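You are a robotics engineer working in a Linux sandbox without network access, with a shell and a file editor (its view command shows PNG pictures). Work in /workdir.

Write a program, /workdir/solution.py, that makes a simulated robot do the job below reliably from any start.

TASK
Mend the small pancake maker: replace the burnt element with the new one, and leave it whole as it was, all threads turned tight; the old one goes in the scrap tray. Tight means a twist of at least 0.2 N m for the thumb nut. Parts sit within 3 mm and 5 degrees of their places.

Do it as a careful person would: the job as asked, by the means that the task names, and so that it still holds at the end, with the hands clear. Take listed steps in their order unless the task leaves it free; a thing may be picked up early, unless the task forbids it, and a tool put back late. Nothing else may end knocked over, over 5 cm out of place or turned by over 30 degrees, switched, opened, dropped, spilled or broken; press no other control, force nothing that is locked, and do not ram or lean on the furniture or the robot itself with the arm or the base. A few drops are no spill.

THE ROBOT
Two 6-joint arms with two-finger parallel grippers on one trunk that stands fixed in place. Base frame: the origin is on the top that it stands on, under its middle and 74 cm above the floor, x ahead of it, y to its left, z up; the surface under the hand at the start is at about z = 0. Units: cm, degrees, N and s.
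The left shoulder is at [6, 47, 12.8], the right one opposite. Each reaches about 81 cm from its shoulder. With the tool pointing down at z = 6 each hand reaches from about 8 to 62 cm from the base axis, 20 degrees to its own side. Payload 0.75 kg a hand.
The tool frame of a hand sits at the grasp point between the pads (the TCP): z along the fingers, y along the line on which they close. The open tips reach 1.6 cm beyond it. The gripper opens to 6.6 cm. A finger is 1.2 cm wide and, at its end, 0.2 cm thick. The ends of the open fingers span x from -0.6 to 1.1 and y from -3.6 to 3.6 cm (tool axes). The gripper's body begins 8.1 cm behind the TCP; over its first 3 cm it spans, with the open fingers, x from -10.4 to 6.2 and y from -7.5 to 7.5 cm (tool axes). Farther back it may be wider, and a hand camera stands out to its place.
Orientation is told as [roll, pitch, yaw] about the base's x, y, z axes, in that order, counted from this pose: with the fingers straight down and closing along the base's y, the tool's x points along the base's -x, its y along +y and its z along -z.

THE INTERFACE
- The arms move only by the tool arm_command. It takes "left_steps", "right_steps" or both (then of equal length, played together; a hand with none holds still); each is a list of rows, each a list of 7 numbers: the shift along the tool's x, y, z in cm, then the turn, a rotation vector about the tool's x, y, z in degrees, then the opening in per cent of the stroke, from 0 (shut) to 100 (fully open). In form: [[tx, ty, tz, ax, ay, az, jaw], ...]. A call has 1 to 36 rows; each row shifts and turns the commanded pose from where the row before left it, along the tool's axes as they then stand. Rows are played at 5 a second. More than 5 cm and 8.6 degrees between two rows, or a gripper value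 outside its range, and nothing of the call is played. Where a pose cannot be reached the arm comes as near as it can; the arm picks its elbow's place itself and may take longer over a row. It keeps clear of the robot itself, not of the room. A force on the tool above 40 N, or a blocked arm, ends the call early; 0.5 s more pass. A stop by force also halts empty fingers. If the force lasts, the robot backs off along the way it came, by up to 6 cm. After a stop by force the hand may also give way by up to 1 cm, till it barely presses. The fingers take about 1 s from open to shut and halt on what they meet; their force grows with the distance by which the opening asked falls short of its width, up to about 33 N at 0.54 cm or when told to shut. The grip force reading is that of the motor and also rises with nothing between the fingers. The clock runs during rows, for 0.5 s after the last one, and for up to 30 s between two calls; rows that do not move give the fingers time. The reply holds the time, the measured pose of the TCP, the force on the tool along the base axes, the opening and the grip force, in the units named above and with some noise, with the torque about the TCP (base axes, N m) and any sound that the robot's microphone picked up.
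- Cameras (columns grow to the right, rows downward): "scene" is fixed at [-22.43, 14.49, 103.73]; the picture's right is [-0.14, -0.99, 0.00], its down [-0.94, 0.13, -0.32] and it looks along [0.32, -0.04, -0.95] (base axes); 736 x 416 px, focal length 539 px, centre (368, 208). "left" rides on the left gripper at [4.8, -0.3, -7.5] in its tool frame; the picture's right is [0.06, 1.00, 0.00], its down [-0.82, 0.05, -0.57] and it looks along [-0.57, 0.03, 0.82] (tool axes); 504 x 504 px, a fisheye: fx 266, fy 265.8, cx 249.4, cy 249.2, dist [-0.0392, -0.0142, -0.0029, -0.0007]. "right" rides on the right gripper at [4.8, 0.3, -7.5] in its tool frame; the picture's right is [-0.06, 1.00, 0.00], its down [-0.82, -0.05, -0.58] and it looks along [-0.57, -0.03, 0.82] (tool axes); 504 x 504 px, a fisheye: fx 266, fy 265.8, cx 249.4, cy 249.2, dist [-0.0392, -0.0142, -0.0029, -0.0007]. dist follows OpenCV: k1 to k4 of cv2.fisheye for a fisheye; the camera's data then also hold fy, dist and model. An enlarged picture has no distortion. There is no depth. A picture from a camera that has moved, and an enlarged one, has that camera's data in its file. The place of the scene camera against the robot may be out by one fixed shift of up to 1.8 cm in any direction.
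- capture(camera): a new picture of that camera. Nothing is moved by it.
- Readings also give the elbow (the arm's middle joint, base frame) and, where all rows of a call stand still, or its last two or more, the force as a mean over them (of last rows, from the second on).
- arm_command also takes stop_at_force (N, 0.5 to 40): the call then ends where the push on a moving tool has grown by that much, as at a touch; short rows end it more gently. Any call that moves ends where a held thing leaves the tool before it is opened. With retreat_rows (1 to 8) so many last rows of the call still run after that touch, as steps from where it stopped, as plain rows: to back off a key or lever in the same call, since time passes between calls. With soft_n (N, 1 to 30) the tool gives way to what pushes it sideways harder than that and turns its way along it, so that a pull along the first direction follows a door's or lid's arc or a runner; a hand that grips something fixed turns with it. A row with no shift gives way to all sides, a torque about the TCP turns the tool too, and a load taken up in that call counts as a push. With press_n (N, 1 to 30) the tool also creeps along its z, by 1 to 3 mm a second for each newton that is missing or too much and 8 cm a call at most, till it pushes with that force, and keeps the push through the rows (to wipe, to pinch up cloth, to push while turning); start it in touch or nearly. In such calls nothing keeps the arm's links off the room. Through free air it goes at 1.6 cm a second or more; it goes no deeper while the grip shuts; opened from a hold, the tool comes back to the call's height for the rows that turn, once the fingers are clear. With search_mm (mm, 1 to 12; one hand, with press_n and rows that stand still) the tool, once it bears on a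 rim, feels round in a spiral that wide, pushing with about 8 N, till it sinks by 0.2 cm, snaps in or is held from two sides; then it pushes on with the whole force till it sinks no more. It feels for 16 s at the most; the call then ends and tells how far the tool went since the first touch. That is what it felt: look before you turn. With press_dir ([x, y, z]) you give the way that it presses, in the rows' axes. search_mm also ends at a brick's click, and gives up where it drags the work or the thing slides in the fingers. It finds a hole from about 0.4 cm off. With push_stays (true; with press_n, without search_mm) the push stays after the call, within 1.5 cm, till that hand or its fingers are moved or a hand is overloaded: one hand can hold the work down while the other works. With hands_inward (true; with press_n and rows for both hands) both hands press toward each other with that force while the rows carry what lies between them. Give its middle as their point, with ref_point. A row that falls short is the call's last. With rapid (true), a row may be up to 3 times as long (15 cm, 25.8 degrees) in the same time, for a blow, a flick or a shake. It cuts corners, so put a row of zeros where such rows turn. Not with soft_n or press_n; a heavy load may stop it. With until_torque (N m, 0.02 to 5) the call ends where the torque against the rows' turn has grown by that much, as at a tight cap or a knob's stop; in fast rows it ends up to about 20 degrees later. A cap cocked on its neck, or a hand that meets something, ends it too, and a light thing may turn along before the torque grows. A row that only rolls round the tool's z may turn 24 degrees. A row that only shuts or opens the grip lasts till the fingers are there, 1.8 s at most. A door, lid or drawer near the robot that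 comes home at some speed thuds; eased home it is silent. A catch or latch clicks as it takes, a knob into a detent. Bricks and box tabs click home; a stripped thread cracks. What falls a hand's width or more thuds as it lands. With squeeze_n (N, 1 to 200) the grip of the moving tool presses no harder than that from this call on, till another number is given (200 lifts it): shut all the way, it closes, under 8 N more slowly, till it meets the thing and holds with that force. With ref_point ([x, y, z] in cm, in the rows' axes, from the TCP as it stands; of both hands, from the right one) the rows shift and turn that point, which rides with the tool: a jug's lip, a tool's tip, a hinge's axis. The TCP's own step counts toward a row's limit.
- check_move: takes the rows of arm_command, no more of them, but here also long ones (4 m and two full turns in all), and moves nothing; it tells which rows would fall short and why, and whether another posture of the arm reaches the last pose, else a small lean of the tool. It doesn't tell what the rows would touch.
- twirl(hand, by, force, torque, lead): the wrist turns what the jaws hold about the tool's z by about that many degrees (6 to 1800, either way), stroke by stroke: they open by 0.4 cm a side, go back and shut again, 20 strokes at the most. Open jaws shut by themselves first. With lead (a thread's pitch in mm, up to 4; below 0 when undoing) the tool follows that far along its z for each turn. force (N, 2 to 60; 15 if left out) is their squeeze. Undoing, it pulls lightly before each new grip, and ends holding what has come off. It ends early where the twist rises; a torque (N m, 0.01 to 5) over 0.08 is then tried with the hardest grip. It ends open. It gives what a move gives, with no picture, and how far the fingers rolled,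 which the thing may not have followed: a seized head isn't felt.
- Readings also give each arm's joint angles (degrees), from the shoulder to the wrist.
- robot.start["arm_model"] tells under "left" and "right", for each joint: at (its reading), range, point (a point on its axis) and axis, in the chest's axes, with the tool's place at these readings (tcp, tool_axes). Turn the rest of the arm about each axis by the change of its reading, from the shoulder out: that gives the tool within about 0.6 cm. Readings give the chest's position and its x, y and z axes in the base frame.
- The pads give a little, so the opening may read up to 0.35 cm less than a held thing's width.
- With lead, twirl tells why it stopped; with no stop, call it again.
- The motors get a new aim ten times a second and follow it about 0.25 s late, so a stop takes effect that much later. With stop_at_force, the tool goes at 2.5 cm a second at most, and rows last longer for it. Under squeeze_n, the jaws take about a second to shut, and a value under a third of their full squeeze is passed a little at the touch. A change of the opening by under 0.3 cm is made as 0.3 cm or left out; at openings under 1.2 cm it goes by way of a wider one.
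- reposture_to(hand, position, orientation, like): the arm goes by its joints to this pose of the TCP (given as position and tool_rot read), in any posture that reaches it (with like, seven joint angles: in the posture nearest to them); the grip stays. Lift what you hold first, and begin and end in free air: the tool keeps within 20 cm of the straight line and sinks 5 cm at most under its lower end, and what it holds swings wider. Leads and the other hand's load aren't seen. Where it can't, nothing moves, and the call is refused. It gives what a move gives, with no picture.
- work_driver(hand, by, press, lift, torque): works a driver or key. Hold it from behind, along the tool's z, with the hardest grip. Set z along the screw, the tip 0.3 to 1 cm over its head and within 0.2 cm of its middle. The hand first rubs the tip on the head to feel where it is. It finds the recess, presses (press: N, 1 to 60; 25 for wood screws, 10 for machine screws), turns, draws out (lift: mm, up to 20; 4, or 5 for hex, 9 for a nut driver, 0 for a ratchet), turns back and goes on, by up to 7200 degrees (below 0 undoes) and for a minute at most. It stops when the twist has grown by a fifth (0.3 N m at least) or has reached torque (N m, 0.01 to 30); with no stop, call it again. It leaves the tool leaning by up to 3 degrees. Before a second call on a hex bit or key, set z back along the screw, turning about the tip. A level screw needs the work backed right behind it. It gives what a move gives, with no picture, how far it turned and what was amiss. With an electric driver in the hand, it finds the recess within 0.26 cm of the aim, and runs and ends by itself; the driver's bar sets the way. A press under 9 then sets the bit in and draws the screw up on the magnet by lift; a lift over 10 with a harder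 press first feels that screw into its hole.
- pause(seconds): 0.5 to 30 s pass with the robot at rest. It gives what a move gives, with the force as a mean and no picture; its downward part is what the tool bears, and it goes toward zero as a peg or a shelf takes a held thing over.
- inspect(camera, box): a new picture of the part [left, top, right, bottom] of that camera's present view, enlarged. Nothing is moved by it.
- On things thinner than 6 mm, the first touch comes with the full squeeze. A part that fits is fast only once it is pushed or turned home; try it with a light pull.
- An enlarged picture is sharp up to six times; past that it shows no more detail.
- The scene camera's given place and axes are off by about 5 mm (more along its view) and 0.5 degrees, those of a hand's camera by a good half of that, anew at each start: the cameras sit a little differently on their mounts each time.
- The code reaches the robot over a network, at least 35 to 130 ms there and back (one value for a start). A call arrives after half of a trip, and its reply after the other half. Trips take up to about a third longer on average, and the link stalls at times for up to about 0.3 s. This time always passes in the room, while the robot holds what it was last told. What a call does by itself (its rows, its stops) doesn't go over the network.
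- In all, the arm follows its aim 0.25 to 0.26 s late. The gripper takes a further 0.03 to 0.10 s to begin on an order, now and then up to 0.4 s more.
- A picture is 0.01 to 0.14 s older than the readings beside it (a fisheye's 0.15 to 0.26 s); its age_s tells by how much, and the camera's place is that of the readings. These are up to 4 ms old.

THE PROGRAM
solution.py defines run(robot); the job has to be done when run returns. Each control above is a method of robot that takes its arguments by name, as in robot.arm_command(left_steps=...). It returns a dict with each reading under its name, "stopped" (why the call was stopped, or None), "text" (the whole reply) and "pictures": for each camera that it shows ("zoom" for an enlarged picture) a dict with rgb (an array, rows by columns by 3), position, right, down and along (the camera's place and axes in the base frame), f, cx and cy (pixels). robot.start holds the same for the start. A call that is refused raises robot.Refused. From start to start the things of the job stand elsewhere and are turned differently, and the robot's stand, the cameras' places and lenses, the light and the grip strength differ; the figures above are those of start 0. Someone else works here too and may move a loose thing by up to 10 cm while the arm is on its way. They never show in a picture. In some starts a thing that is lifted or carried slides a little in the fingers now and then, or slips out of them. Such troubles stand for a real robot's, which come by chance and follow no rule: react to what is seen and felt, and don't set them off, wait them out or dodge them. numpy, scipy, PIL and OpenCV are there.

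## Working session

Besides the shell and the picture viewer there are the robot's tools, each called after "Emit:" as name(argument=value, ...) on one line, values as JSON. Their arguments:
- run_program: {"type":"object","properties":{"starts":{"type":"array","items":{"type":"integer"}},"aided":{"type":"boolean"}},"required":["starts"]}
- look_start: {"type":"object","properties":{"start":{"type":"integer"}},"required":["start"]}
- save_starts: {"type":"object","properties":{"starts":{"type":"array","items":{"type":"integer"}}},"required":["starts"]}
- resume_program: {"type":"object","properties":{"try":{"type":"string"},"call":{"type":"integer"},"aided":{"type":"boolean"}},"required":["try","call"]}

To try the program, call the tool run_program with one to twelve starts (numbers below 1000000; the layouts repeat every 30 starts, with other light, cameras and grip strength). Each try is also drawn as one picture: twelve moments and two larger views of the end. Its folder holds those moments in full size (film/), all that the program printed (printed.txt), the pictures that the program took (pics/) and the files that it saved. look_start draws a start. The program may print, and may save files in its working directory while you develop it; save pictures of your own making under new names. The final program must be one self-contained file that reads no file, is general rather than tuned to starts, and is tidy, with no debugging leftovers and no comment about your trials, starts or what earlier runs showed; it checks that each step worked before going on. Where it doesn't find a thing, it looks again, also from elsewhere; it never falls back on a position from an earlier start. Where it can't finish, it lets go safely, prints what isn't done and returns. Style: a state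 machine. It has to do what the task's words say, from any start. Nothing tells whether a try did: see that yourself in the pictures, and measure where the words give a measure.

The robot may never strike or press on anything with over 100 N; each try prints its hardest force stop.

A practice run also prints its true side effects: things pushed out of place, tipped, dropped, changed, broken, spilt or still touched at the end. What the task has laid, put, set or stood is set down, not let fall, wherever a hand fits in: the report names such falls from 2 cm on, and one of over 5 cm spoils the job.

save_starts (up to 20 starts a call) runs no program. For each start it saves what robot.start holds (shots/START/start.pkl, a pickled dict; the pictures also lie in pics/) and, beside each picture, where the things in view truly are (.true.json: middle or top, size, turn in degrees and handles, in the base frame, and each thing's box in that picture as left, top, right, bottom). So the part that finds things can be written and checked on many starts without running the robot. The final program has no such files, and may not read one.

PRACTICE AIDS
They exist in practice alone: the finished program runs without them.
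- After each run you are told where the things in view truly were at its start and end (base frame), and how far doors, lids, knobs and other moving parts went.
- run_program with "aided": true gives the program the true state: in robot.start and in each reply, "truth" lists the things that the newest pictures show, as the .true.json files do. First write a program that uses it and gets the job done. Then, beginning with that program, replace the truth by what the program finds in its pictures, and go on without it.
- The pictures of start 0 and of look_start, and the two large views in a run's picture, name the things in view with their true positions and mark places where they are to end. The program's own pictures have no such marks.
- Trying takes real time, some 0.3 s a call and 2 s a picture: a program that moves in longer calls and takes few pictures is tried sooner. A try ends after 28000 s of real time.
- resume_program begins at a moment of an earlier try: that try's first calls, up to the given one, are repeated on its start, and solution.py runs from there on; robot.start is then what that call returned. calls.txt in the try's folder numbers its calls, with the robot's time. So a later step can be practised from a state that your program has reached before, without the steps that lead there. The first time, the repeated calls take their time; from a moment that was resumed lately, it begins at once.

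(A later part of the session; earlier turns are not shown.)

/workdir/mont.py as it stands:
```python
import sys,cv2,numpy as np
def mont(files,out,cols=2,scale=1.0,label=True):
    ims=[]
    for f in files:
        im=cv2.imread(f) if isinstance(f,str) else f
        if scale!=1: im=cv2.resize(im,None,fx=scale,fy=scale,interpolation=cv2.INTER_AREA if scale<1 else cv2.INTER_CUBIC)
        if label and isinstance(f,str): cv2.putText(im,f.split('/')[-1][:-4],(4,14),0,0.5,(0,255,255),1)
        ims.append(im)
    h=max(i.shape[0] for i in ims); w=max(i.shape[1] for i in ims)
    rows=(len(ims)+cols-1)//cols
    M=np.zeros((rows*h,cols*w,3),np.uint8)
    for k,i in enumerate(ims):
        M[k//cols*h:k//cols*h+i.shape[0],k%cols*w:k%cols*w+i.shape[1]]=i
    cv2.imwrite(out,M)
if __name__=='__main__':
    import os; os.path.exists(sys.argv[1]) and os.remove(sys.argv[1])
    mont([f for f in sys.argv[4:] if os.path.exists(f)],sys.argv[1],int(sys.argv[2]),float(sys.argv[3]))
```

View /workdir/pics/m.png

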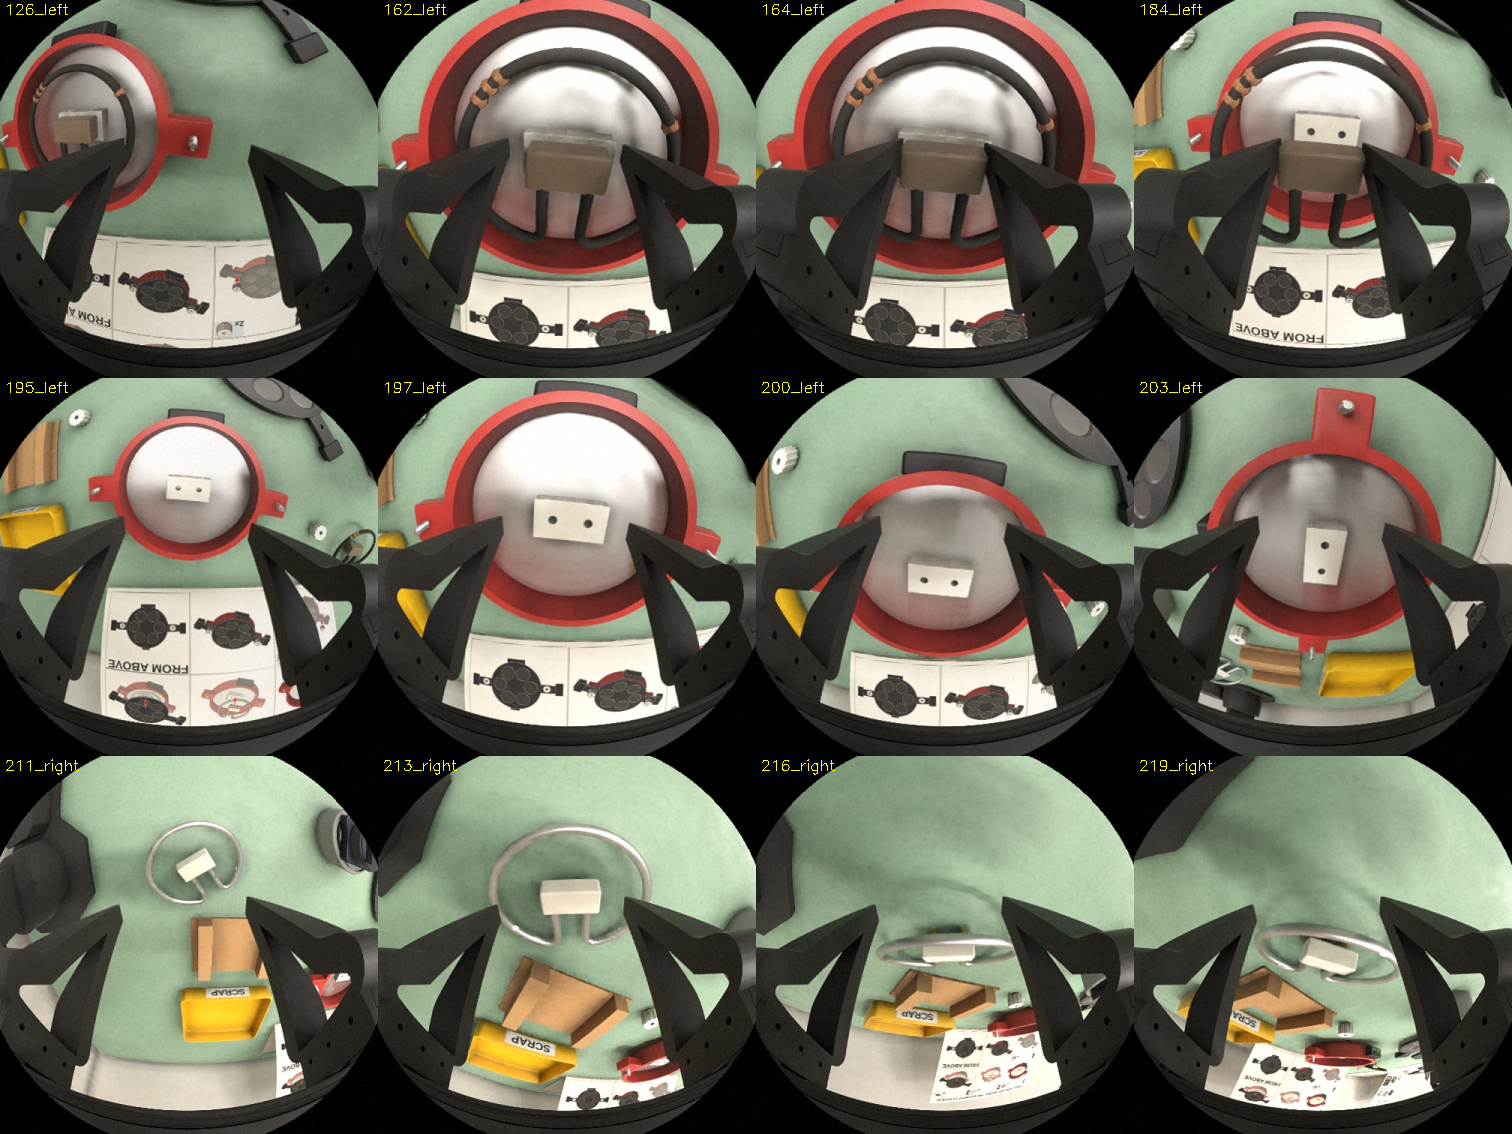

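View /workdir/pics/m2.png

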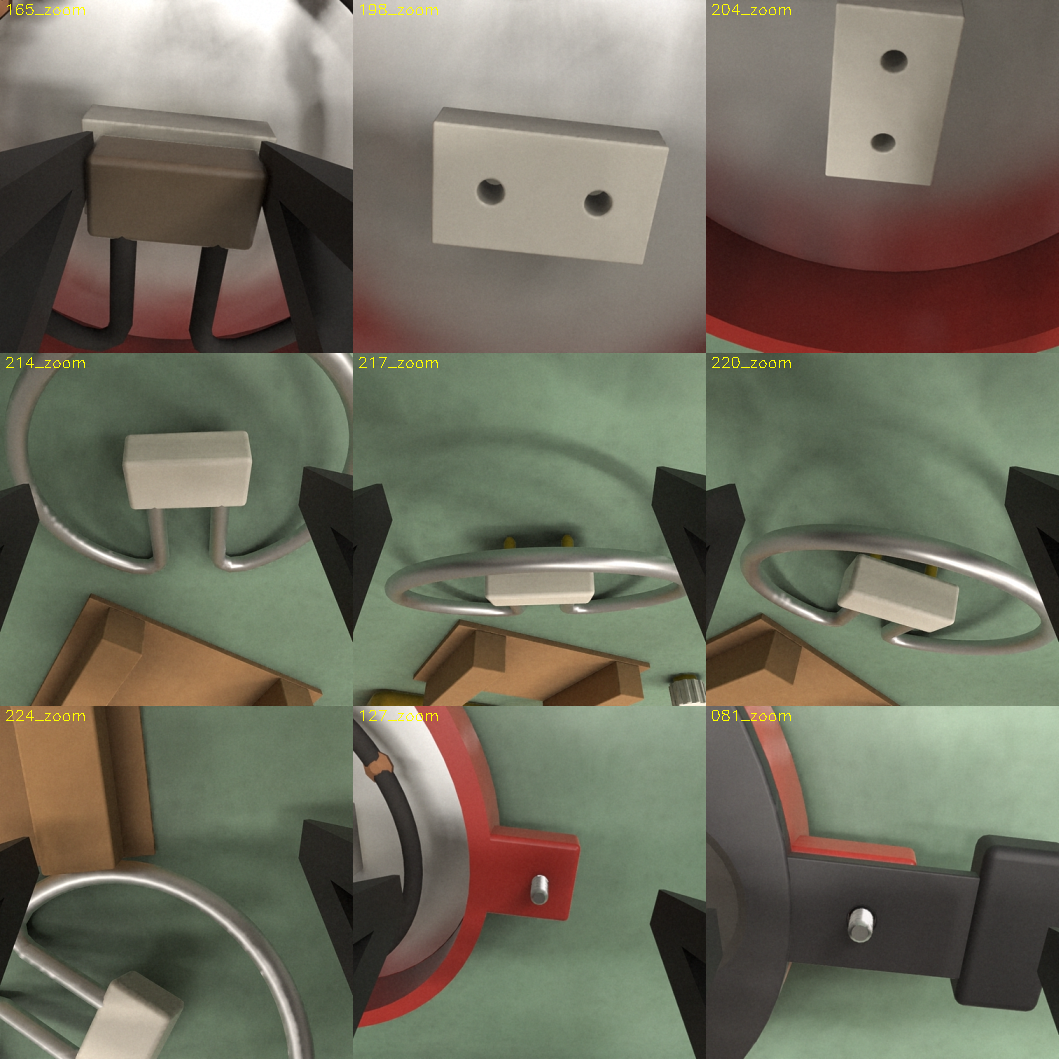

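```bash
cd /workdir; cat > dev/lay.py <<'E'
import json,numpy as np,cv2
def layout(s):
    T={}
    for c in ['scene','left','right']:
        for t in json.load(open(f'/workdir/shots/{s}/pics/000_{c}.true.json'))['things']:
            if 'centre' in t: T[t['name']]=t
    return T
def boxd(P,c,size,yaw):
    a=np.radians(yaw); d=P-np.array(c[:2]); u=d@[np.cos(a),np.sin(a)]; v=d@[-np.sin(a),np.cos(a)]
    return np.hypot(np.maximum(abs(u)-size[0]/2,0),np.maximum(abs(v)-size[1]/2,0))
if __name__=='__main__':
  X,Y=np.meshgrid(np.arange(-5,55,.25),np.arange(-35,30,.25),indexing='ij'); P=np.stack([X,Y],-1)
  ims=[]
  for s in range(30):
    T=layout(s); m=np.array(T['well plate']['centre'][:2]) if 'well plate' in T else None
    D=np.minimum(np.hypot(X,Y)-4.7,np.linalg.norm(P-m,axis=-1)-8.6)
    D=np.minimum(D,boxd(P,m,(23.4,3),-90)); D=np.minimum(D,boxd(P,m-[.2,0],(6,18.8),-90))
    for n in ['card insert','leaflet','scrap tray']:
        if n in T: D=np.minimum(D,boxd(P,T[n]['centre'],T[n]['size'],T[n]['yaw']))
    De=np.minimum(D,np.linalg.norm(P-T['new element']['centre'][:2],axis=-1)-6.1) if 'new element' in T else D
    dl=np.hypot(X-6,Y-47); dr=np.hypot(X-6,Y+47)
    out=[]
    for DD,a,b in[(De,56,56),(De,56,62),(D,56,56),(D,62,56)]:
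        S=np.where((dl<a)&(dr<b)&(np.hypot(X,Y)>12),DD-6.1,-9); i=np.unravel_index(S.argmax(),S.shape); out.append(f'{S[i]:5.1f}@({X[i]:4.0f},{Y[i]:4.0f})')
    e=T.get('new element',{})
    print(s,m,*out,'new',e.get('centre'),e.get('yaw'),e.get('tilt'),'card',T.get('card insert',{}).get('centre'))
    im=np.zeros(X.shape+(3,),np.uint8); im[:]=(90,140,90); im[(dl<56)&(dr<56)]=(120,190,120); im[De<=0]=(255,255,255); im[D<=0]=(40,40,160)
    im=np.ascontiguousarray(im[::-1,::-1]); cv2.putText(im,str(s),(4,14),0,.5,(0,255,255)); ims.append(im)
  cv2.imwrite('/workdir/pics/m.png',np.vstack([np.hstack(ims[i*6:i*6+6]) for i in range(5)]))
E
python3 dev/lay.py
```

```text
0 [27. 11.]   2.7@(  14,  -0)   5.1@(   6,  15)   2.7@(  14,  -0)   4.6@(   4, -15) new [0.6, -13.9, 1.5] -58.0 22 card [20.0, -16.0, 1.4]
1 [32.  6.]   3.3@(  11,   9)   7.2@(  10,  15)   3.3@(  11,   9)   4.1@(  -5, -14) new [13.5, -8.8, 2.1] -107.0 0 card [13.7, -8.8, 1.4]
2 [32.  6.]   4.1@(  12,   8)   7.2@(  10,  15)   4.1@(  12,   8)   4.1@(  -5, -14) new [4.3, -21.6, 1.5] 81.0 22 card [12.6, -17.8, 1.4]
3 [32. -4.]   5.9@(  15,   8)  10.1@(  15,  14)   5.9@(  15,   8)   5.9@(  15,   8) new [11.1, -28.5, 1.5] 171.0 22 card [13.1, -19.1, 1.4]
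4 [32.  6.]   4.1@(  14,  -4)   7.2@(  10,  15)   4.6@(  15,  -4)   5.9@(   8, -15) new [7.6, -18.4, 1.5] 153.0 22 card [25.0, -21.0, 1.4]
5 [27.  6.]   3.4@(  13,  -6)   5.6@(   7,  15)   3.4@(  13,  -6)   4.1@(  -5, -14) new [12.2, -23.4, 2.1] -73.0 0 card [12.4, -23.4, 1.4]
6 [32.  6.]   4.1@(  12,   8)   7.2@(  10,  15)   4.1@(  12,   8)   4.1@(  -5, -14) new [5.8, -16.4, 1.4] 167.0 17 card [12.1, -14.6, 1.4]
7 [17.  6.]   1.4@(   8,  -9)   4.1@(  -5,  14)   1.4@(   8,  -9)   1.6@(   8,  -9) new [4.4, -23.1, 2.1] -105.0 0 card [4.6, -23.2, 1.4]
8 [27.  1.]   3.2@(  11,  -9)   7.0@(  10,  15)   3.2@(  11,  -9)   4.1@(   2, -15) new [16.5, -25.7, 2.1] -91.0 0 card [16.8, -25.8, 1.4]
9 [27. 11.]   3.6@(  14,  -2)   5.1@(   6,  15)   3.6@(  14,  -2)   4.1@(  -5, -14) new [17.7, -19.0, 2.1] -67.0 0 card [17.9, -18.9, 1.4]
10 [27. 11.]   2.7@(  14,   0)   5.1@(   6,  15)   2.7@(  14,   0)   4.2@(   2, -15) new [11.5, -19.5, 1.3] -117.0 20 card [18.1, -15.7, 1.4]
11 [17. 11.]   1.4@(  28,  -0)   4.1@(  -5,  14)   1.4@(  28,  -0)   3.3@(  -5, -14) new [4.9, -22.9, 1.3] -23.0 20 card [9.5, -14.5, 1.4]
12 [32.  6.]   4.1@(  12,   8)   7.2@(  10,  15)   4.1@(  12,   8)   4.1@(  -5, -14) new [15.2, -21.9, 1.5] 172.0 22 card [14.8, -12.8, 1.4]
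13 [27. 11.]   1.9@(   9,   9)   5.1@(   6,  15)   1.9@(   9,   9)   2.1@(  21,  -8) new [7.3, -13.0, 2.1] -89.0 0 card [7.6, -13.0, 1.4]
14 [27. 11.]   2.2@(  13,   1)   5.1@(   6,  15)   2.2@(  13,   1)   4.1@(  -5, -14) new [12.3, -22.8, 1.6] -134.0 8 card [18.1, -15.1, 1.4]
15 [27. 11.]   3.0@(  14,  -1)   5.1@(   6,  15)   3.0@(  14,  -1)   4.1@(  -5, -14) new [8.8, -26.2, 1.6] -137.0 8 card [14.5, -18.5, 1.4]
16 [27. 11.]   3.3@(  14,  -2)   5.1@(   6,  15)   3.3@(  14,  -2)   4.1@(  -5, -14) new [17.8, -27.4, 1.3] -45.0 20 card [17.1, -18.1, 1.4]
17 [27. 11.]   2.7@(  14,  -0)   5.1@(   6,  15)   2.7@(  14,  -0)   4.1@(  -5, -14) new [12.2, -16.1, 2.1] -88.0 0 card [12.4, -16.1, 1.4]
18 [27. 11.]   2.7@(  14,  -0)   5.1@(   6,  15)   2.7@(  14,  -0)   4.6@(   4, -15) new [6.7, -22.5, 1.5] -59.0 22 card [20.0, -16.0, 1.4]
19 [17. 11.]   1.4@(  28,  -0)   4.1@(  -5,  14)   1.4@(  28,  -0)   1.7@(  42,  -4) new [-0.7, -15.5, 2.1] -95.0 0 card [-0.5, -15.5, 1.4]
20 [17. 11.]  -0.2@(  24,  -2)   4.1@(  -5,  14)  -0.2@(  24,  -2)   1.9@(  -5, -12) new [6.2, -18.4, 1.9] 20.0 7 card [7.5, -16.4, 1.4]
21 [27. 11.]   2.7@(  14,  -0)   5.1@(   6,  15)   2.7@(  14,  -0)   4.6@(   4, -15) new [1.3, -17.5, 1.5] 116.0 22 card [20.0, -16.0, 1.4]
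22 [27. 11.]   3.0@(  14,  -1)   5.1@(   6,  15)   3.0@(  14,  -1)   4.1@(  -5, -14) new [16.2, -17.0, 2.1] -78.0 0 card [16.4, -16.9, 1.4]
23 [27. 11.]   2.5@(  13,   0)   5.1@(   6,  15)   2.5@(  13,   0)   4.3@(   3, -15) new [9.6, -15.5, 1.5] -18.0 20 card [18.7, -15.8, 1.4]
24 [27. 11.]   2.8@(  14,  -0)   5.1@(   6,  15)   2.8@(  14,  -0)   4.2@(   3, -15) new [17.9, -17.4, 2.1] -106.0 0 card [18.1, -17.5, 1.4]
25 [22.  6.]  -0.0@(  15,  -8)   4.4@(   4,  15)  -0.0@(  15,  -8)   1.7@(  16, -13) new [2.8, -15.2, 2.1] -98.0 0 card [3.0, -15.2, 1.4]
26 [27. 11.]   2.5@(  13,   0)   5.1@(   6,  15)   2.5@(  13,   0)   4.1@(  -5, -14) new [16.9, -23.9, 1.5] -167.0 22 card [15.1, -15.8, 1.4]
27 [27. 11.]   3.0@(  14,  -1)   5.1@(   6,  15)   3.0@(  14,  -1)   4.1@(  -5, -14) new [8.7, -26.4, 1.6] 34.0 15 card [13.4, -18.2, 1.4]
28 [27. 11.]   2.7@(  14,  -0)   5.1@(   6,  15)   2.7@(  14,  -0)   4.6@(   4, -15) new [6.1, -13.7, 1.5] -176.0 22 card [20.0, -16.0, 1.4]
29 [27. 11.]   2.7@(  14,  -0)   5.1@(   6,  15)   2.7@(  14,  -0)   4.6@(   4, -15) new [7.2, -25.4, 1.5] -155.0 22 card [20.0, -16.0, 1.4]
```

View /workdir/pics/m.png

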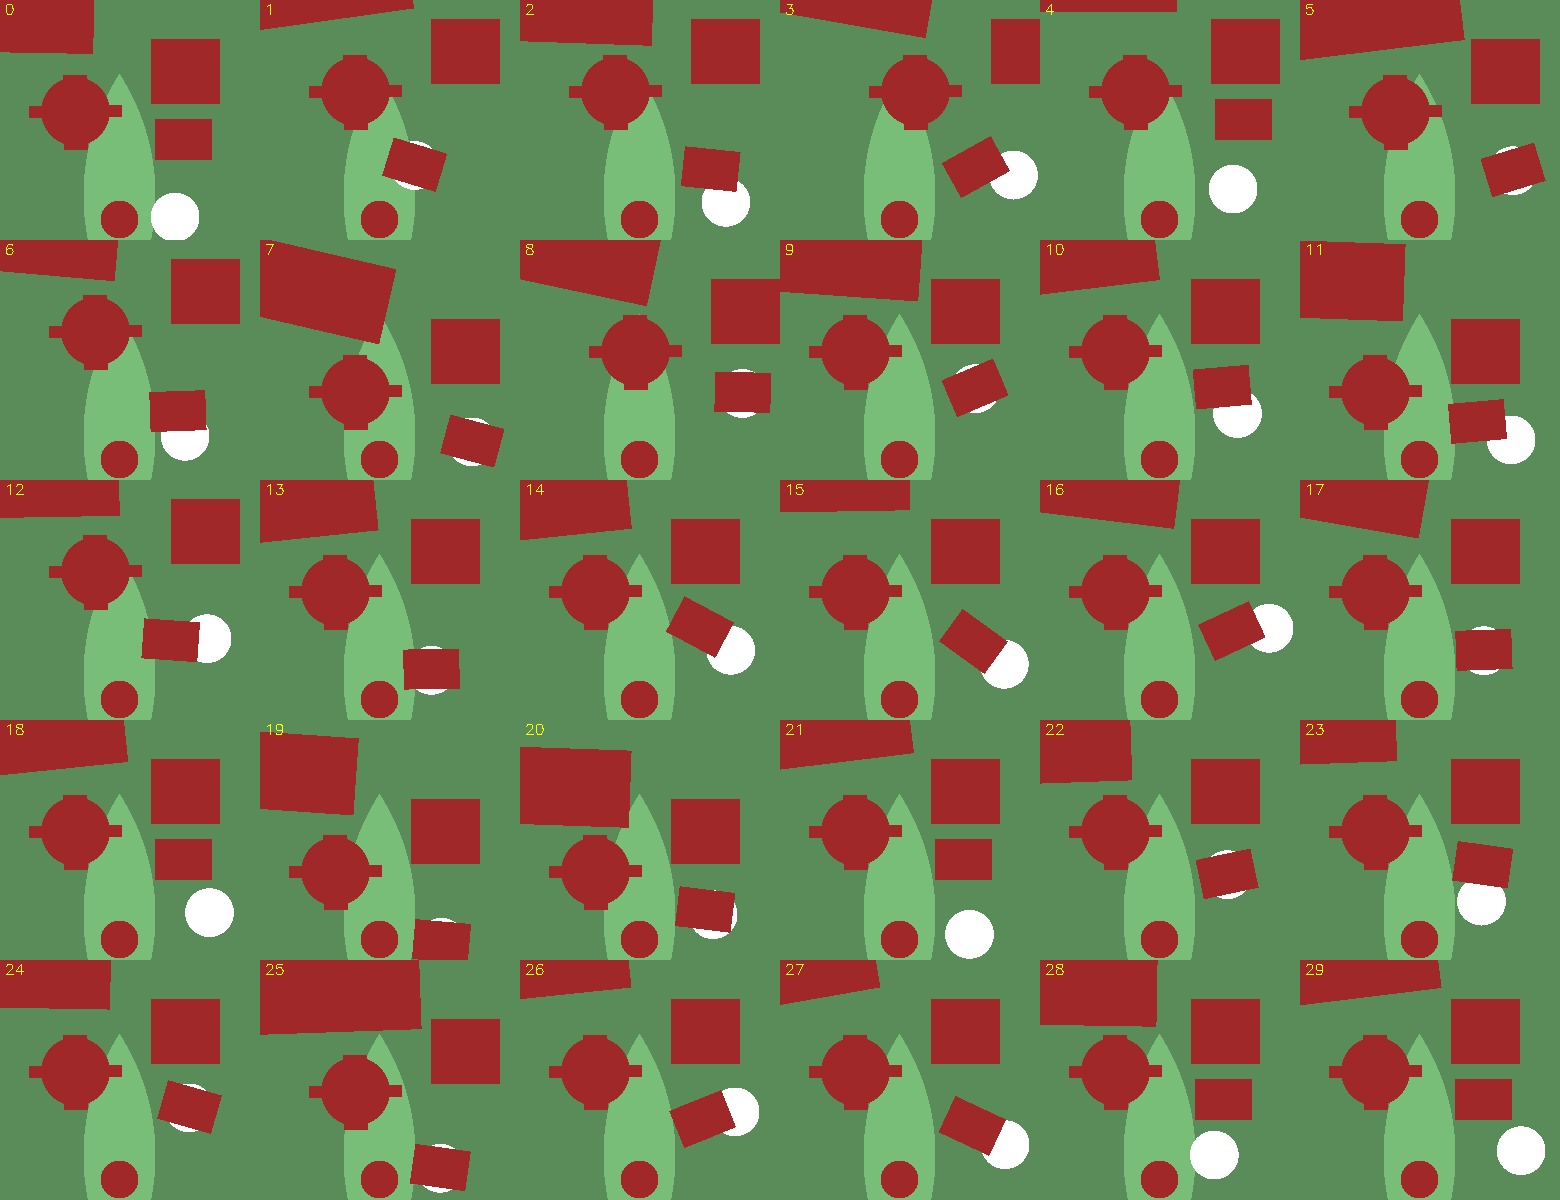

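```bash
cd /workdir; python3 mont.py pics/m.png 6 0.5 $(for s in $(seq 0 29); do echo shots/$s/pics/000_right.png; done); cat shots/0/pics/000_left.json; python3 -c "
import pickle
d=pickle.load(open('shots/0/start.pkl','rb'))
print({k:(v if k!='rgb' else v.shape) for k,v in d['pictures']['left'].items()}); print(d['arm_model']); print(d.keys())"
```

```text
{"position": [31.71, 19.83, 29.8], "right": [-0.0577, 0.9982, 0.01], "down": [0.8234, 0.042, 0.5659], "along": [0.5645, 0.0409, -0.8244], "f": 266.0, "cx": 249.4, "cy": 249.2, "fy": 265.8, "dist": [-0.0392, -0.0142, -0.0029, -0.0007], "model": "fisheye", "age_s": 0.244}{'position': array([31.71, 19.83, 29.8 ]), 'right': array([-0.0577,  0.9982,  0.01  ]), 'down': array([0.8234, 0.042 , 0.5659]), 'along': array([ 0.5645,  0.0409, -0.8244]), 'f': 266.0, 'cx': 249.4, 'cy': 249.2, 'fy': 265.8, 'dist': array([-0.0392, -0.0142, -0.0029, -0.0007]), 'model': 'fisheye', 'age_s': 0.244, 'rgb': (504, 504, 3)}
{'left': {'at': [41.35, 9.88, 0.0, 78.41, -0.01, 92.62, 41.11], 'range': [[-175.0, 175.0], [-104.0, 70.0], [0.0, 0.0], [2.0, 178.0], [-175.0, 175.0], [-105.0, 126.0], [-175.0, 175.0]], 'point': [[6.0, 47.0, -4.8], [6.0, 47.0, 0.0], [6.0, 47.0, 0.0], [14.27, 39.72, 28.54], [29.27, 26.51, 29.13], [36.78, 19.91, 29.43], [36.65, 20.02, 18.96]], 'axis': [[0.0, 0.0, -1.0], [0.6607, 0.7506, 0.0], [0.0, 0.0, 0.0], [0.6607, 0.7506, 0.0], [-0.7503, 0.6604, -0.0298], [0.6607, 0.7506, 0.0002], [0.0118, -0.0107, 0.9999]], 'slides': [False, False, False, False, False, False, False], 'tcp': [36.55, 20.12, 9.46], 'tool_axes': [[-0.9999, 0.0034, 0.0111], [0.0035, 0.9999, 0.0106], [-0.011, 0.0107, -0.9999]]}, 'right': {'at': [60.36, 15.4, 0.0, 61.3, 0.02, 104.09, 60.07], 'range': [[-175.0, 175.0], [-104.0, 70.0], [0.0, 0.0], [2.0, 178.0],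 [-175.0, 175.0], [-105.0, 126.0], [-175.0, 175.0]], 'point': [[6.0, -47.0, -4.8], [6.0, -47.0, 0.0], [6.0, -47.0, 0.0], [12.78, -35.09, 27.35], [22.4, -18.17, 31.95], [27.22, -9.71, 34.25], [27.14, -9.84, 23.78]], 'axis': [[0.0, 0.0, 1.0], [-0.8691, 0.4946, 0.0], [0.0, 0.0, 0.0], [-0.8691, 0.4946, 0.0], [0.4813, 0.8458, 0.2302], [-0.8692, 0.4945, 0.0004], [-0.0071, -0.0117, -0.9999]], 'slides': [False, False, False, False, False, False, False], 'tcp': [27.08, -9.95, 14.28], 'tool_axes': [[-1.0, -0.0042, 0.0064], [-0.0043, 0.9999, -0.0117], [-0.0063, -0.0117, -0.9999]]}}
dict_keys(['stopped', 'text', 't', 'left_position', 'left_tool_rot', 'left_ft_force', 'left_moment', 'left_opening', 'left_grip_force', 'left_joint angles', 'left_elbow', 'right_position', 'right_tool_rot', 'right_ft_force', 'right_moment', 'right_opening', 'right_grip_force', 'right_joint angles', 'right_elbow', 'chest position', 'chest axes', 'pictures', 'arm_model'])
```

View /workdir/pics/m.png

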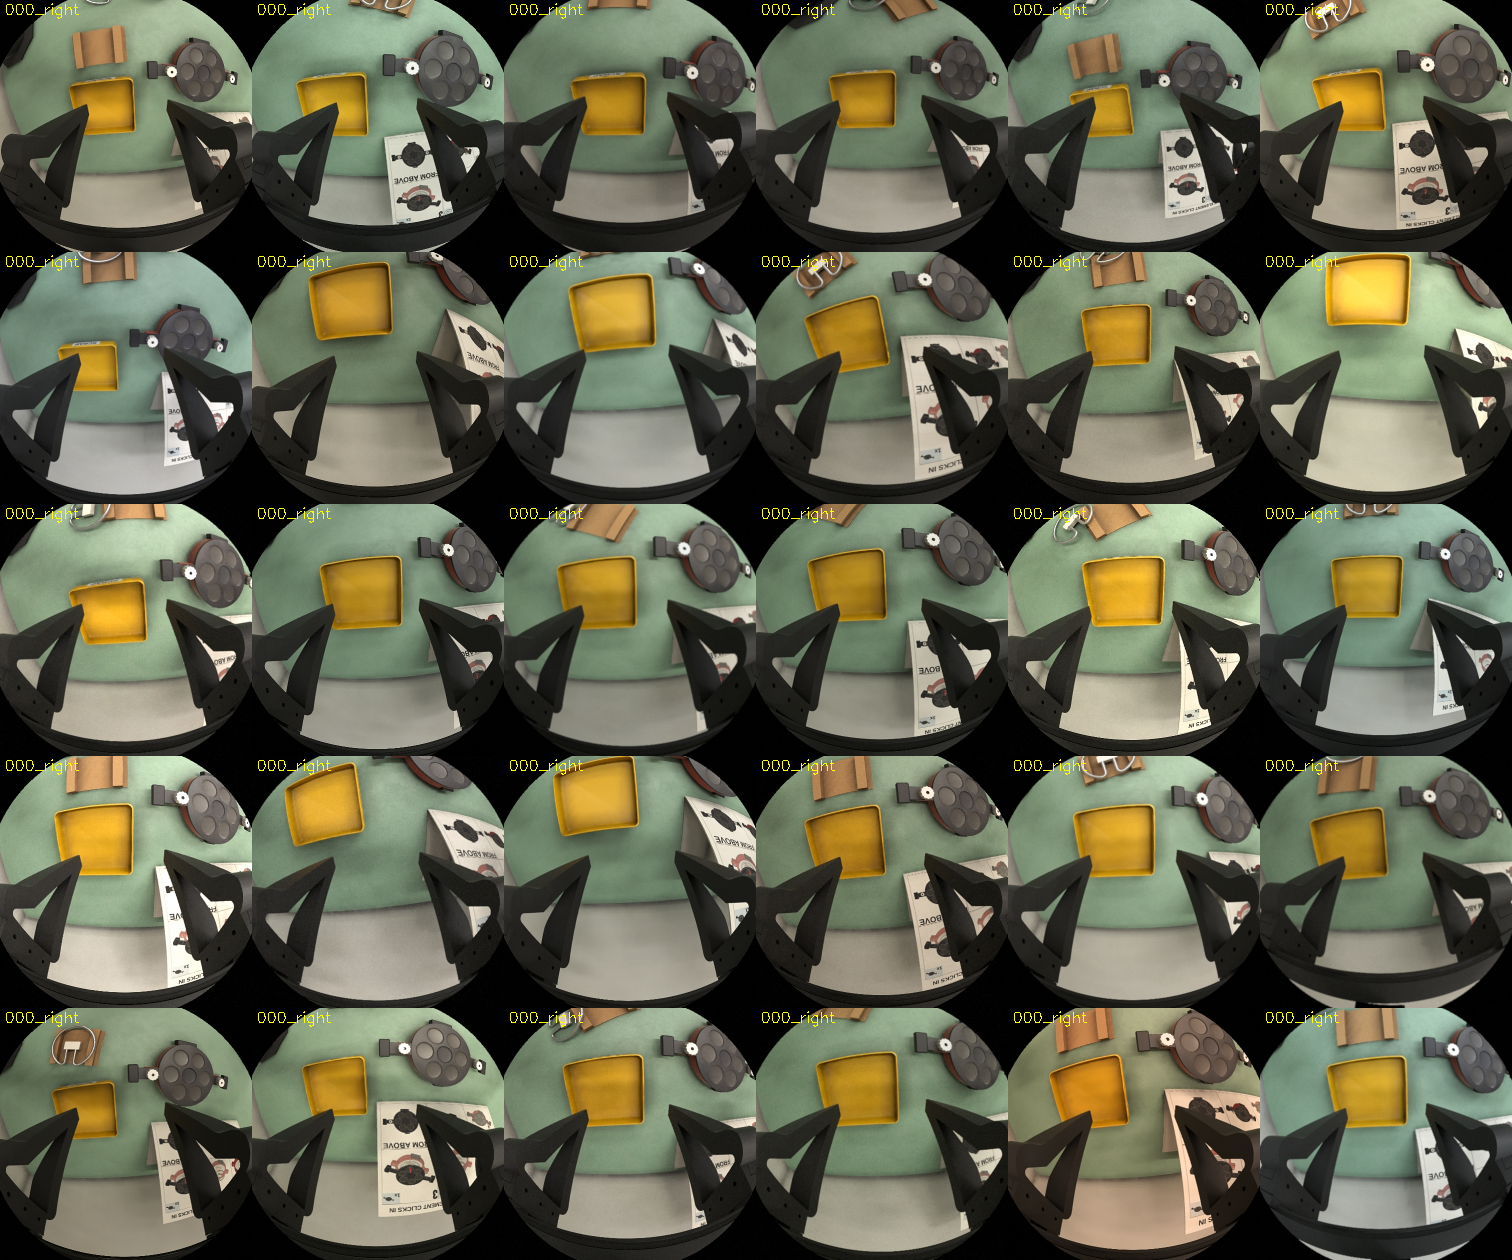

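```bash
cd /workdir; python3 - <<'E'
import pickle,cv2,numpy as np,json
ims=[]
for s in range(30):
    d=pickle.load(open(f'shots/{s}/start.pkl','rb'))
    for c in ['right','scene']:
        T=[t for t in json.load(open(f'shots/{s}/pics/000_{c}.true.json'))['things'] if t['name']=='new element']
        if T and (c=='scene' or s in(5,9,16,24,26,22)):
            b=T[0]['box']; cx,cy=(b[0]+b[2])//2,(b[1]+b[3])//2
            im=cv2.copyMakeBorder(d['pictures'][c]['rgb'],70,70,70,70,0)[cy+10:cy+130,cx+10:cx+130,::-1]
            im=cv2.resize(im,None,fx=1.75,fy=1.75,interpolation=cv2.INTER_CUBIC); cv2.putText(im,f'{s}{c[0]}',(2,12),0,.5,(0,255,255)); ims.append(im)
from mont import mont
mont(ims,'pics/m.png',7)
E
```

```text
(no output)
```

View /workdir/pics/m.png

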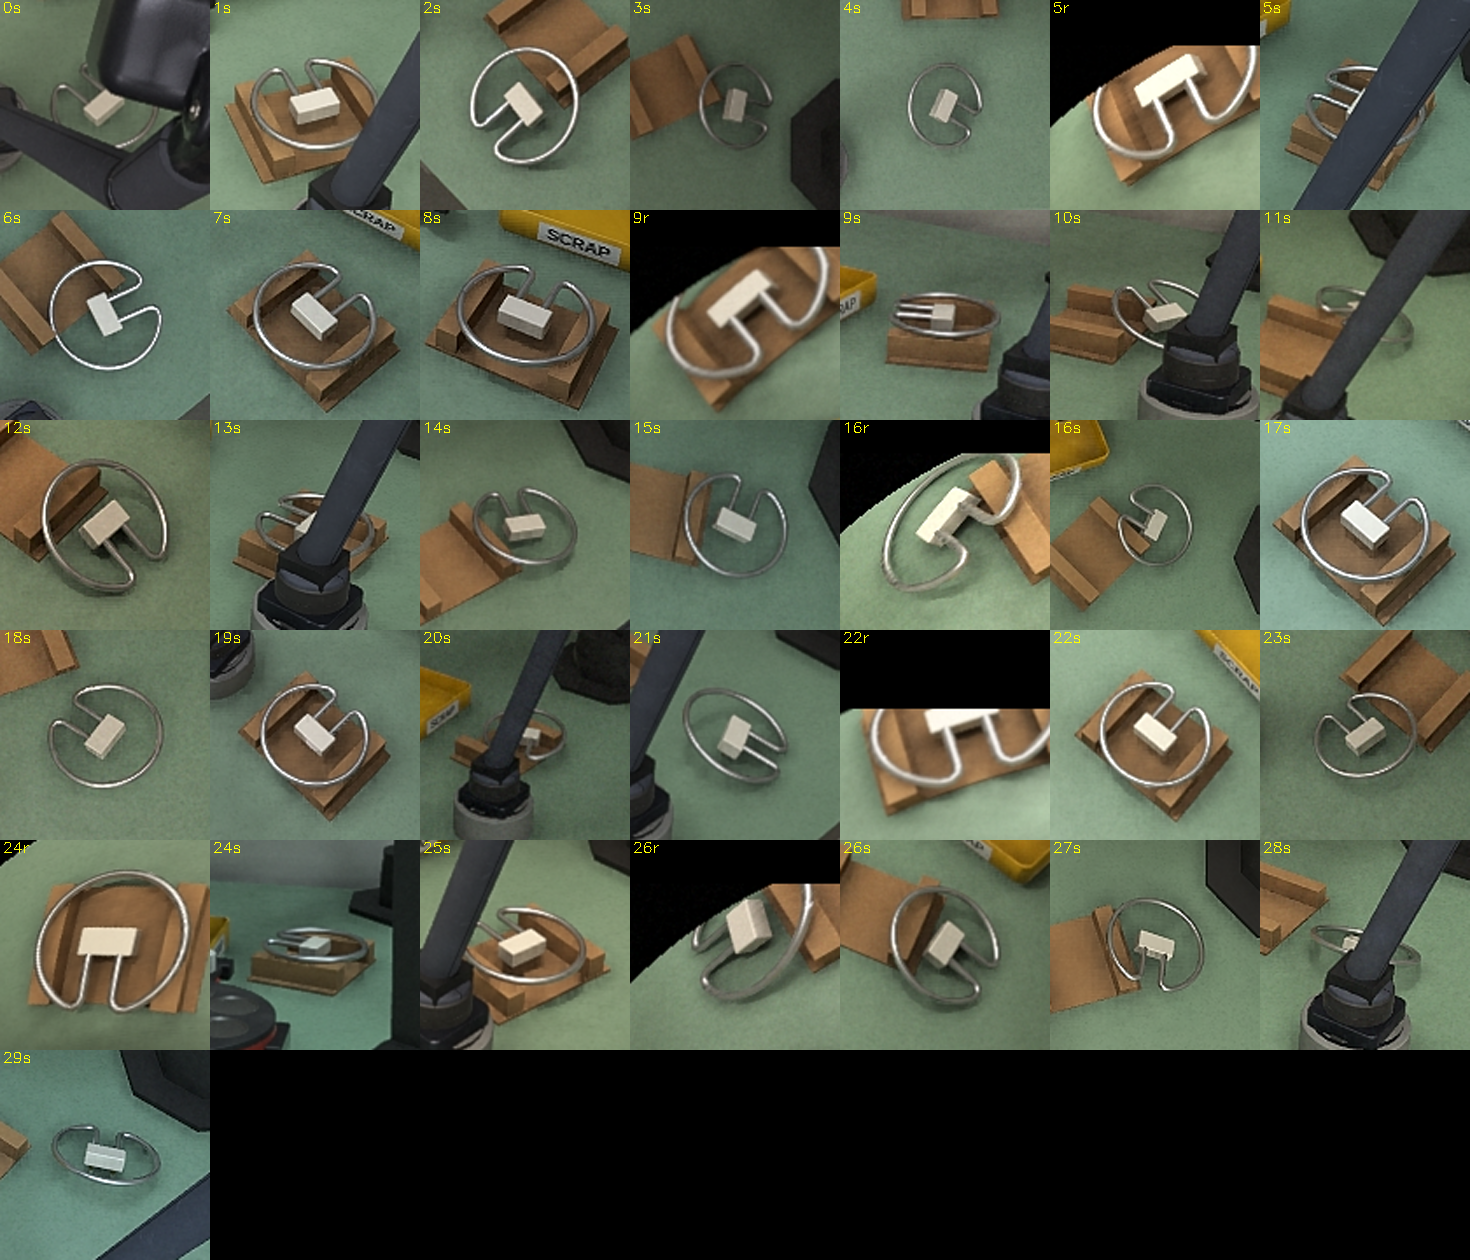

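```bash
cd /workdir; cat > dev/logs.py <<'E'
import pickle,glob
def pics(run):
    L=pickle.load(open(glob.glob(f'/workdir/runs/{run:03d}_*/log.pkl')[0],'rb')); out=[]
    for e in L:
        n,name,k,r=e[:4]
        for c,p in (r.get('pictures') or {}).items(): out.append((n,c,k.get('camera'),p,e[4] if len(e)>4 else None,r.get('truth')))
    return out
E
python3 - <<'E'
import sys; sys.path.insert(0,'dev')
import pickle,cv2,numpy as np
from logs import pics
np.set_printoptions(precision=2,suppress=True,linewidth=200)
def table(rgb):
    a=cv2.GaussianBlur(rgb,(0,0),2).astype(float)[:240].reshape(-1,3); a=a[(a[:,1]>60)&(a.max(1)<245)&(a.min(1)>20)]
    c=np.log(a[:,[0,2]]/a[:,[1]]); ok=c.sum(1)<-0.2
    ok&=(c[:,1]>-.6)
    m=np.median(c[ok],0); k=np.abs(c-m).max(1)<.06
    return np.median(c[k],0),c[k].std(0),np.percentile(a[k,1],[5,50,95])
for s in range(0,30):
    d=pickle.load(open(f'shots/{s}/start.pkl','rb'))
    print(s,*table(d['pictures']['left']['rgb']),'|',*table(d['pictures']['right']['rgb']), np.median(d['pictures']['right']['rgb'][300:330,130:150].reshape(-1,3),0))
for n,c,cam,p,l,t in pics(13):
    if cam!='scene':
        try: print(n,c,*table(p['rgb']), np.median(p['rgb'][300:330,130:150].reshape(-1,3),0), p['f'],p['cx'],p['cy'],p.get('model'))
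        except Exception as e: print(n,c,'-')
E
```

```text
0 [-0.12 -0.24] [0.02 0.02] [ 97. 144. 166.] | [-0.13 -0.23] [0.02 0.02] [110. 154. 191.] [35. 33. 29.]
1 [-0.19 -0.17] [0.02 0.02] [116. 170. 194.] | [-0.19 -0.18] [0.02 0.02] [115. 162. 193.] [43. 43. 39.]
2 [-0.14 -0.18] [0.02 0.02] [ 94. 139. 163.] | [-0.15 -0.2 ] [0.02 0.02] [ 94. 131. 168.] [ 93. 110.  89.]
3 [-0.13 -0.2 ] [0.02 0.02] [ 95. 131. 147.] | [-0.15 -0.21] [0.02 0.02] [ 91. 123. 147.] [41. 40. 36.]
4 [-0.16 -0.18] [0.02 0.02] [120. 186. 210.] | [-0.17 -0.17] [0.02 0.03] [100. 147. 179.] [39. 40. 36.]
5 [-0.09 -0.26] [0.02 0.02] [ 91. 134. 156.] | [-0.12 -0.24] [0.02 0.03] [100. 154. 193.] [49. 47. 40.]
6 [-0.18 -0.12] [0.02 0.02] [ 94. 139. 153.] | [-0.18 -0.11] [0.02 0.02] [112. 149. 181.] [113. 138. 121.]
7 [-0.16 -0.16] [0.02 0.02] [ 88. 132. 160.] | [-0.14 -0.24] [0.02 0.02] [ 91. 125. 142.] [38.5 37.  32. ]
8 [-0.19 -0.14] [0.02 0.02] [ 96. 145. 168.] | [-0.18 -0.16] [0.02 0.02] [108. 146. 176.] [ 97.  107.5  97. ]
9 [-0.14 -0.19] [0.02 0.02] [ 89. 138. 160.] | [-0.14 -0.22] [0.02 0.02] [ 93. 125. 168.] [37. 36. 31.]
10 [-0.11 -0.23] [0.02 0.02] [101. 150. 172.] | [-0.13 -0.24] [0.02 0.02] [108. 142. 178.] [44. 42. 36.]
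11 [-0.14 -0.22] [0.02 0.02] [104. 153. 173.] | [-0.15 -0.25] [0.02 0.02] [124. 177. 216.] [191. 188. 163.]
12 [-0.04 -0.24] [0.02 0.02] [102. 152. 171.] | [-0.13 -0.2 ] [0.02 0.02] [121. 165. 220.] [48. 47. 41.]
13 [-0.28 -0.11] [0.02 0.02] [ 94. 145. 170.] | [-0.17 -0.19] [0.02 0.02] [106. 142. 176.] [51.5 59.5 47.5]
14 [-0.19 -0.17] [0.02 0.02] [109. 170. 199.] | [-0.15 -0.2 ] [0.02 0.02] [105. 144. 191.] [108. 129. 104.]
15 [-0.19 -0.19] [0.02 0.02] [ 91. 137. 159.] | [-0.17 -0.21] [0.02 0.02] [101. 132. 167.] [39. 39. 34.]
16 [-0.17 -0.2 ] [0.02 0.02] [121. 184. 212.] | [-0.14 -0.23] [0.02 0.02] [125. 166. 223.] [55. 54. 46.]
17 [-0.15 -0.14] [0.02 0.02] [107. 157. 180.] | [-0.21 -0.14] [0.02 0.02] [116. 148. 189.] [40. 41. 39.]
18 [-0.14 -0.17] [0.01 0.02] [126. 175. 191.] | [-0.13 -0.19] [0.02 0.02] [141. 176. 225.] [144. 167. 135.]
19 [-0.19 -0.13] [0.02 0.02] [ 85. 118. 138.] | [-0.15 -0.19] [0.02 0.02] [101. 139. 176.] [68.5 68.  62.5]
20 [-0.17 -0.17] [0.02 0.02] [ 94. 152. 166.] | [-0.17 -0.21] [0.02 0.02] [ 97. 132. 168.] [37. 37. 33.]
21 [-0.12 -0.21] [0.02 0.02] [106. 159. 192.] | [-0.12 -0.23] [0.02 0.02] [106. 133. 173.] [39. 37. 31.]
22 [-0.15 -0.18] [0.02 0.02] [110. 165. 187.] | [-0.14 -0.19] [0.02 0.02] [124. 159. 207.] [43. 43. 38.]
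23 [-0.13 -0.21] [0.02 0.02] [116. 167. 196.] | [-0.16 -0.22] [0.02 0.02] [100. 125. 159.] [38. 37. 33.]
24 [-0.13 -0.22] [0.02 0.02] [101. 154. 171.] | [-0.13 -0.24] [0.02 0.02] [ 97. 140. 168.] [103. 119.  92.]
25 [-0.13 -0.18] [0.02 0.02] [102. 145. 171.] | [-0.13 -0.24] [0.02 0.02] [113. 155. 194.] [102.5 102.   88. ]
26 [-0.17 -0.19] [0.02 0.02] [103. 146. 170.] | [-0.13 -0.21] [0.02 0.02] [109. 144. 181.] [42. 41. 36.]
27 [-0.13 -0.24] [0.02 0.02] [110. 166. 199.] | [-0.16 -0.24] [0.02 0.02] [103. 137. 173.] [85. 98. 79.]
28 [-0.08 -0.25] [0.02 0.02] [ 97. 154. 175.] | [-0.01 -0.3 ] [0.02 0.02] [102. 133. 173.] [46. 38. 30.]
29 [-0.2  -0.13] [0.02 0.02] [ 98. 144. 166.] | [-0.2  -0.13] [0.02 0.02] [117. 154. 198.] [43. 45. 43.]
5 left [-0.14 -0.17] [0.01 0.01] [136. 182. 199.] [88.5 43.  39. ] 266.0 249.4 249.2 fisheye
7 left [-0.14 -0.17] [0.01 0.01] [137. 182. 199.] [43. 41. 39.] 266.0 249.4 249.2 fisheye
8 zoom -
27 left [-0.14 -0.17] [0.01 0.02] [134. 181. 204.] [44. 43. 40.] 266.0 249.4 249.2 fisheye
36 left [-0.14 -0.17] [0.01 0.01] [ 97. 197. 216.] [127.  119.  109.5] 266.0 249.4 249.2 fisheye
38 left [-0.14 -0.17] [0.02 0.02] [117. 173. 199.] [200. 194. 175.] 266.0 249.4 249.2 fisheye
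40 left [-0.14 -0.17] [0.01 0.01] [139. 185. 208.] [143. 167. 138.] 266.0 249.4 249.2 fisheye
41 zoom -
43 left [-0.14 -0.17] [0.01 0.01] [123. 179. 207.] [132.  46.  42.] 266.0 249.4 249.2 fisheye
44 zoom -
46 left [-0.14 -0.18] [0.02 0.02] [117. 163. 189.] [150. 158. 132.] 266.0 249.4 249.2 fisheye
47 zoom -
49 left [-0.15 -0.18] [0.02 0.01] [120. 186. 208.] [143.  154.5 132. ] 266.0 249.4 249.2 fisheye
50 zoom -
53 right [-0.13 -0.18] [0.02 0.02] [127. 205. 230.] [149. 171. 137.] 266.0 249.4 249.2 fisheye
55 right [-0.13 -0.18] [0.02 0.02] [115. 188. 229.] [151. 172. 139.] 266.0 249.4 249.2 fisheye
56 zoom [-0.14 -0.21] [0.01 0.01] [ 78. 101. 126.] [ 92.  106.5  86. ] 580.2 250.2 305.3 None
58 right [-0.14 -0.19] [0.02 0.02] [120. 165. 215.] [154. 170. 140.] 266.0 249.4 249.2 fisheye
59 zoom [-0.16 -0.21] [0.01 0.01] [103. 129. 159.] [108. 109.  97.] 580.2 250.2 305.3 None
61 right [-0.14 -0.2 ] [0.02 0.02] [111. 168. 224.] [89. 67. 48.] 266.0 249.4 249.2 fisheye
62 zoom [-0.15 -0.21] [0.01 0.01] [ 94. 120. 152.] [ 97. 113.  91.] 580.2 250.2 305.3 None
64 right [-0.14 -0.21] [0.01 0.01] [112. 161. 175.] [ 95. 105.  90.] 266.0 249.4 249.2 fisheye
65 zoom [-0.14 -0.21] [0.01 0.01] [ 85.45 116.   125.  ] [68. 76. 63.] 580.2 250.2 305.3 None
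numpy/_core/fromnumeric.py:3860: RuntimeWarning: Mean of empty slice.
  return _methods._mean(a, axis=axis, dtype=dtype,
numpy/_core/_methods.py:136: RuntimeWarning: invalid value encountered in divide
  ret = um.true_divide(
numpy/_core/_methods.py:222: RuntimeWarning: Degrees of freedom <= 0 for slice
  ret = _var(a, axis=axis, dtype=dtype, out=out, ddof=ddof,
numpy/_core/_methods.py:180: RuntimeWarning: invalid value encountered in divide
  arrmean = um.true_divide(arrmean, div, out=arrmean,
numpy/_core/_methods.py:211: RuntimeWarning: invalid value encountered in divide
  ret = um.true_divide(
```

```bash
mkdir -p /workdir/src; cd /workdir; python3 - <<'E'
import sys; sys.path.insert(0,'dev')
import pickle,cv2,numpy as np
from logs import pics
from mont import mont
P=pics(13); Q=pics(6); Z=pics(7)
def maps(rgb,wb=(-.14,-.17)):
    a=cv2.GaussianBlur(rgb.astype(np.float32),(0,0),.7)+6
    lr=np.log(a[...,0]/a[...,1])-wb[0]-.15; lb=np.log(a[...,2]/a[...,1])-wb[1]-.18
    return lr,lb,a.mean(2)
ims=[]
for p in [Q[2][3],P[3][3],P[15][3] if 0 else [x for x in P if x[0]==55][0][3]]:
    lr,lb,l=maps(p['rgb'])
    ims+=[p['rgb'][...,::-1].copy()]+[cv2.applyColorMap(np.clip(128+x*500,0,255).astype(np.uint8),cv2.COLORMAP_TURBO) for x in (lr,lb)]
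mont(ims,'pics/m.png',3)
def at(p,pts):
    lr,lb,l=maps(p['rgb'])
    for n,(x,y) in pts.items(): print(n,*[round(float(m[y-2:y+3,x-2:x+3].mean()),2) for m in (lr,lb,l)])
at(Q[2][3],dict(plate=(250,100),plate2=(300,230),well=(220,90),nut=(88,160),table=(250,300),finger=(140,310),yellow=(30,200),leaf=(200,400)))
at(P[3][3],dict(red=(250,40),brown=(250,225),brown2=(250,197),socket=(250,160),tube=(250,68),floor=(300,120)))
at([x for x in P if x[0]==55][0][3],dict(block=(255,195),blocks=(255,170),card=(250,330),card2=(200,290),tube=(250,95),sh=(250,140)))
E
```

```text
plate -0.12 -0.15 156.32
plate2 -0.15 -0.19 145.05
well -0.12 -0.16 131.47
nut 0.03 -0.04 72.76
table -0.13 -0.18 105.36
finger 0.03 -0.09 203.72
yellow -0.08 -0.16 101.95
leaf 0.03 -0.08 222.56
red 0.06 -0.11 174.76
brown 0.58 -0.1 87.42
brown2 0.05 -0.09 40.63
socket 0.04 -0.11 38.35
tube 0.04 -0.11 159.82
floor -0.14 -0.23 104.69
block 0.05 -0.12 227.85
blocks 0.02 -0.14 184.19
card 0.26 -0.4 177.4
card2 0.29 -0.45 63.06
tube 0.01 -0.05 214.64
sh -0.16 -0.21 134.08
```

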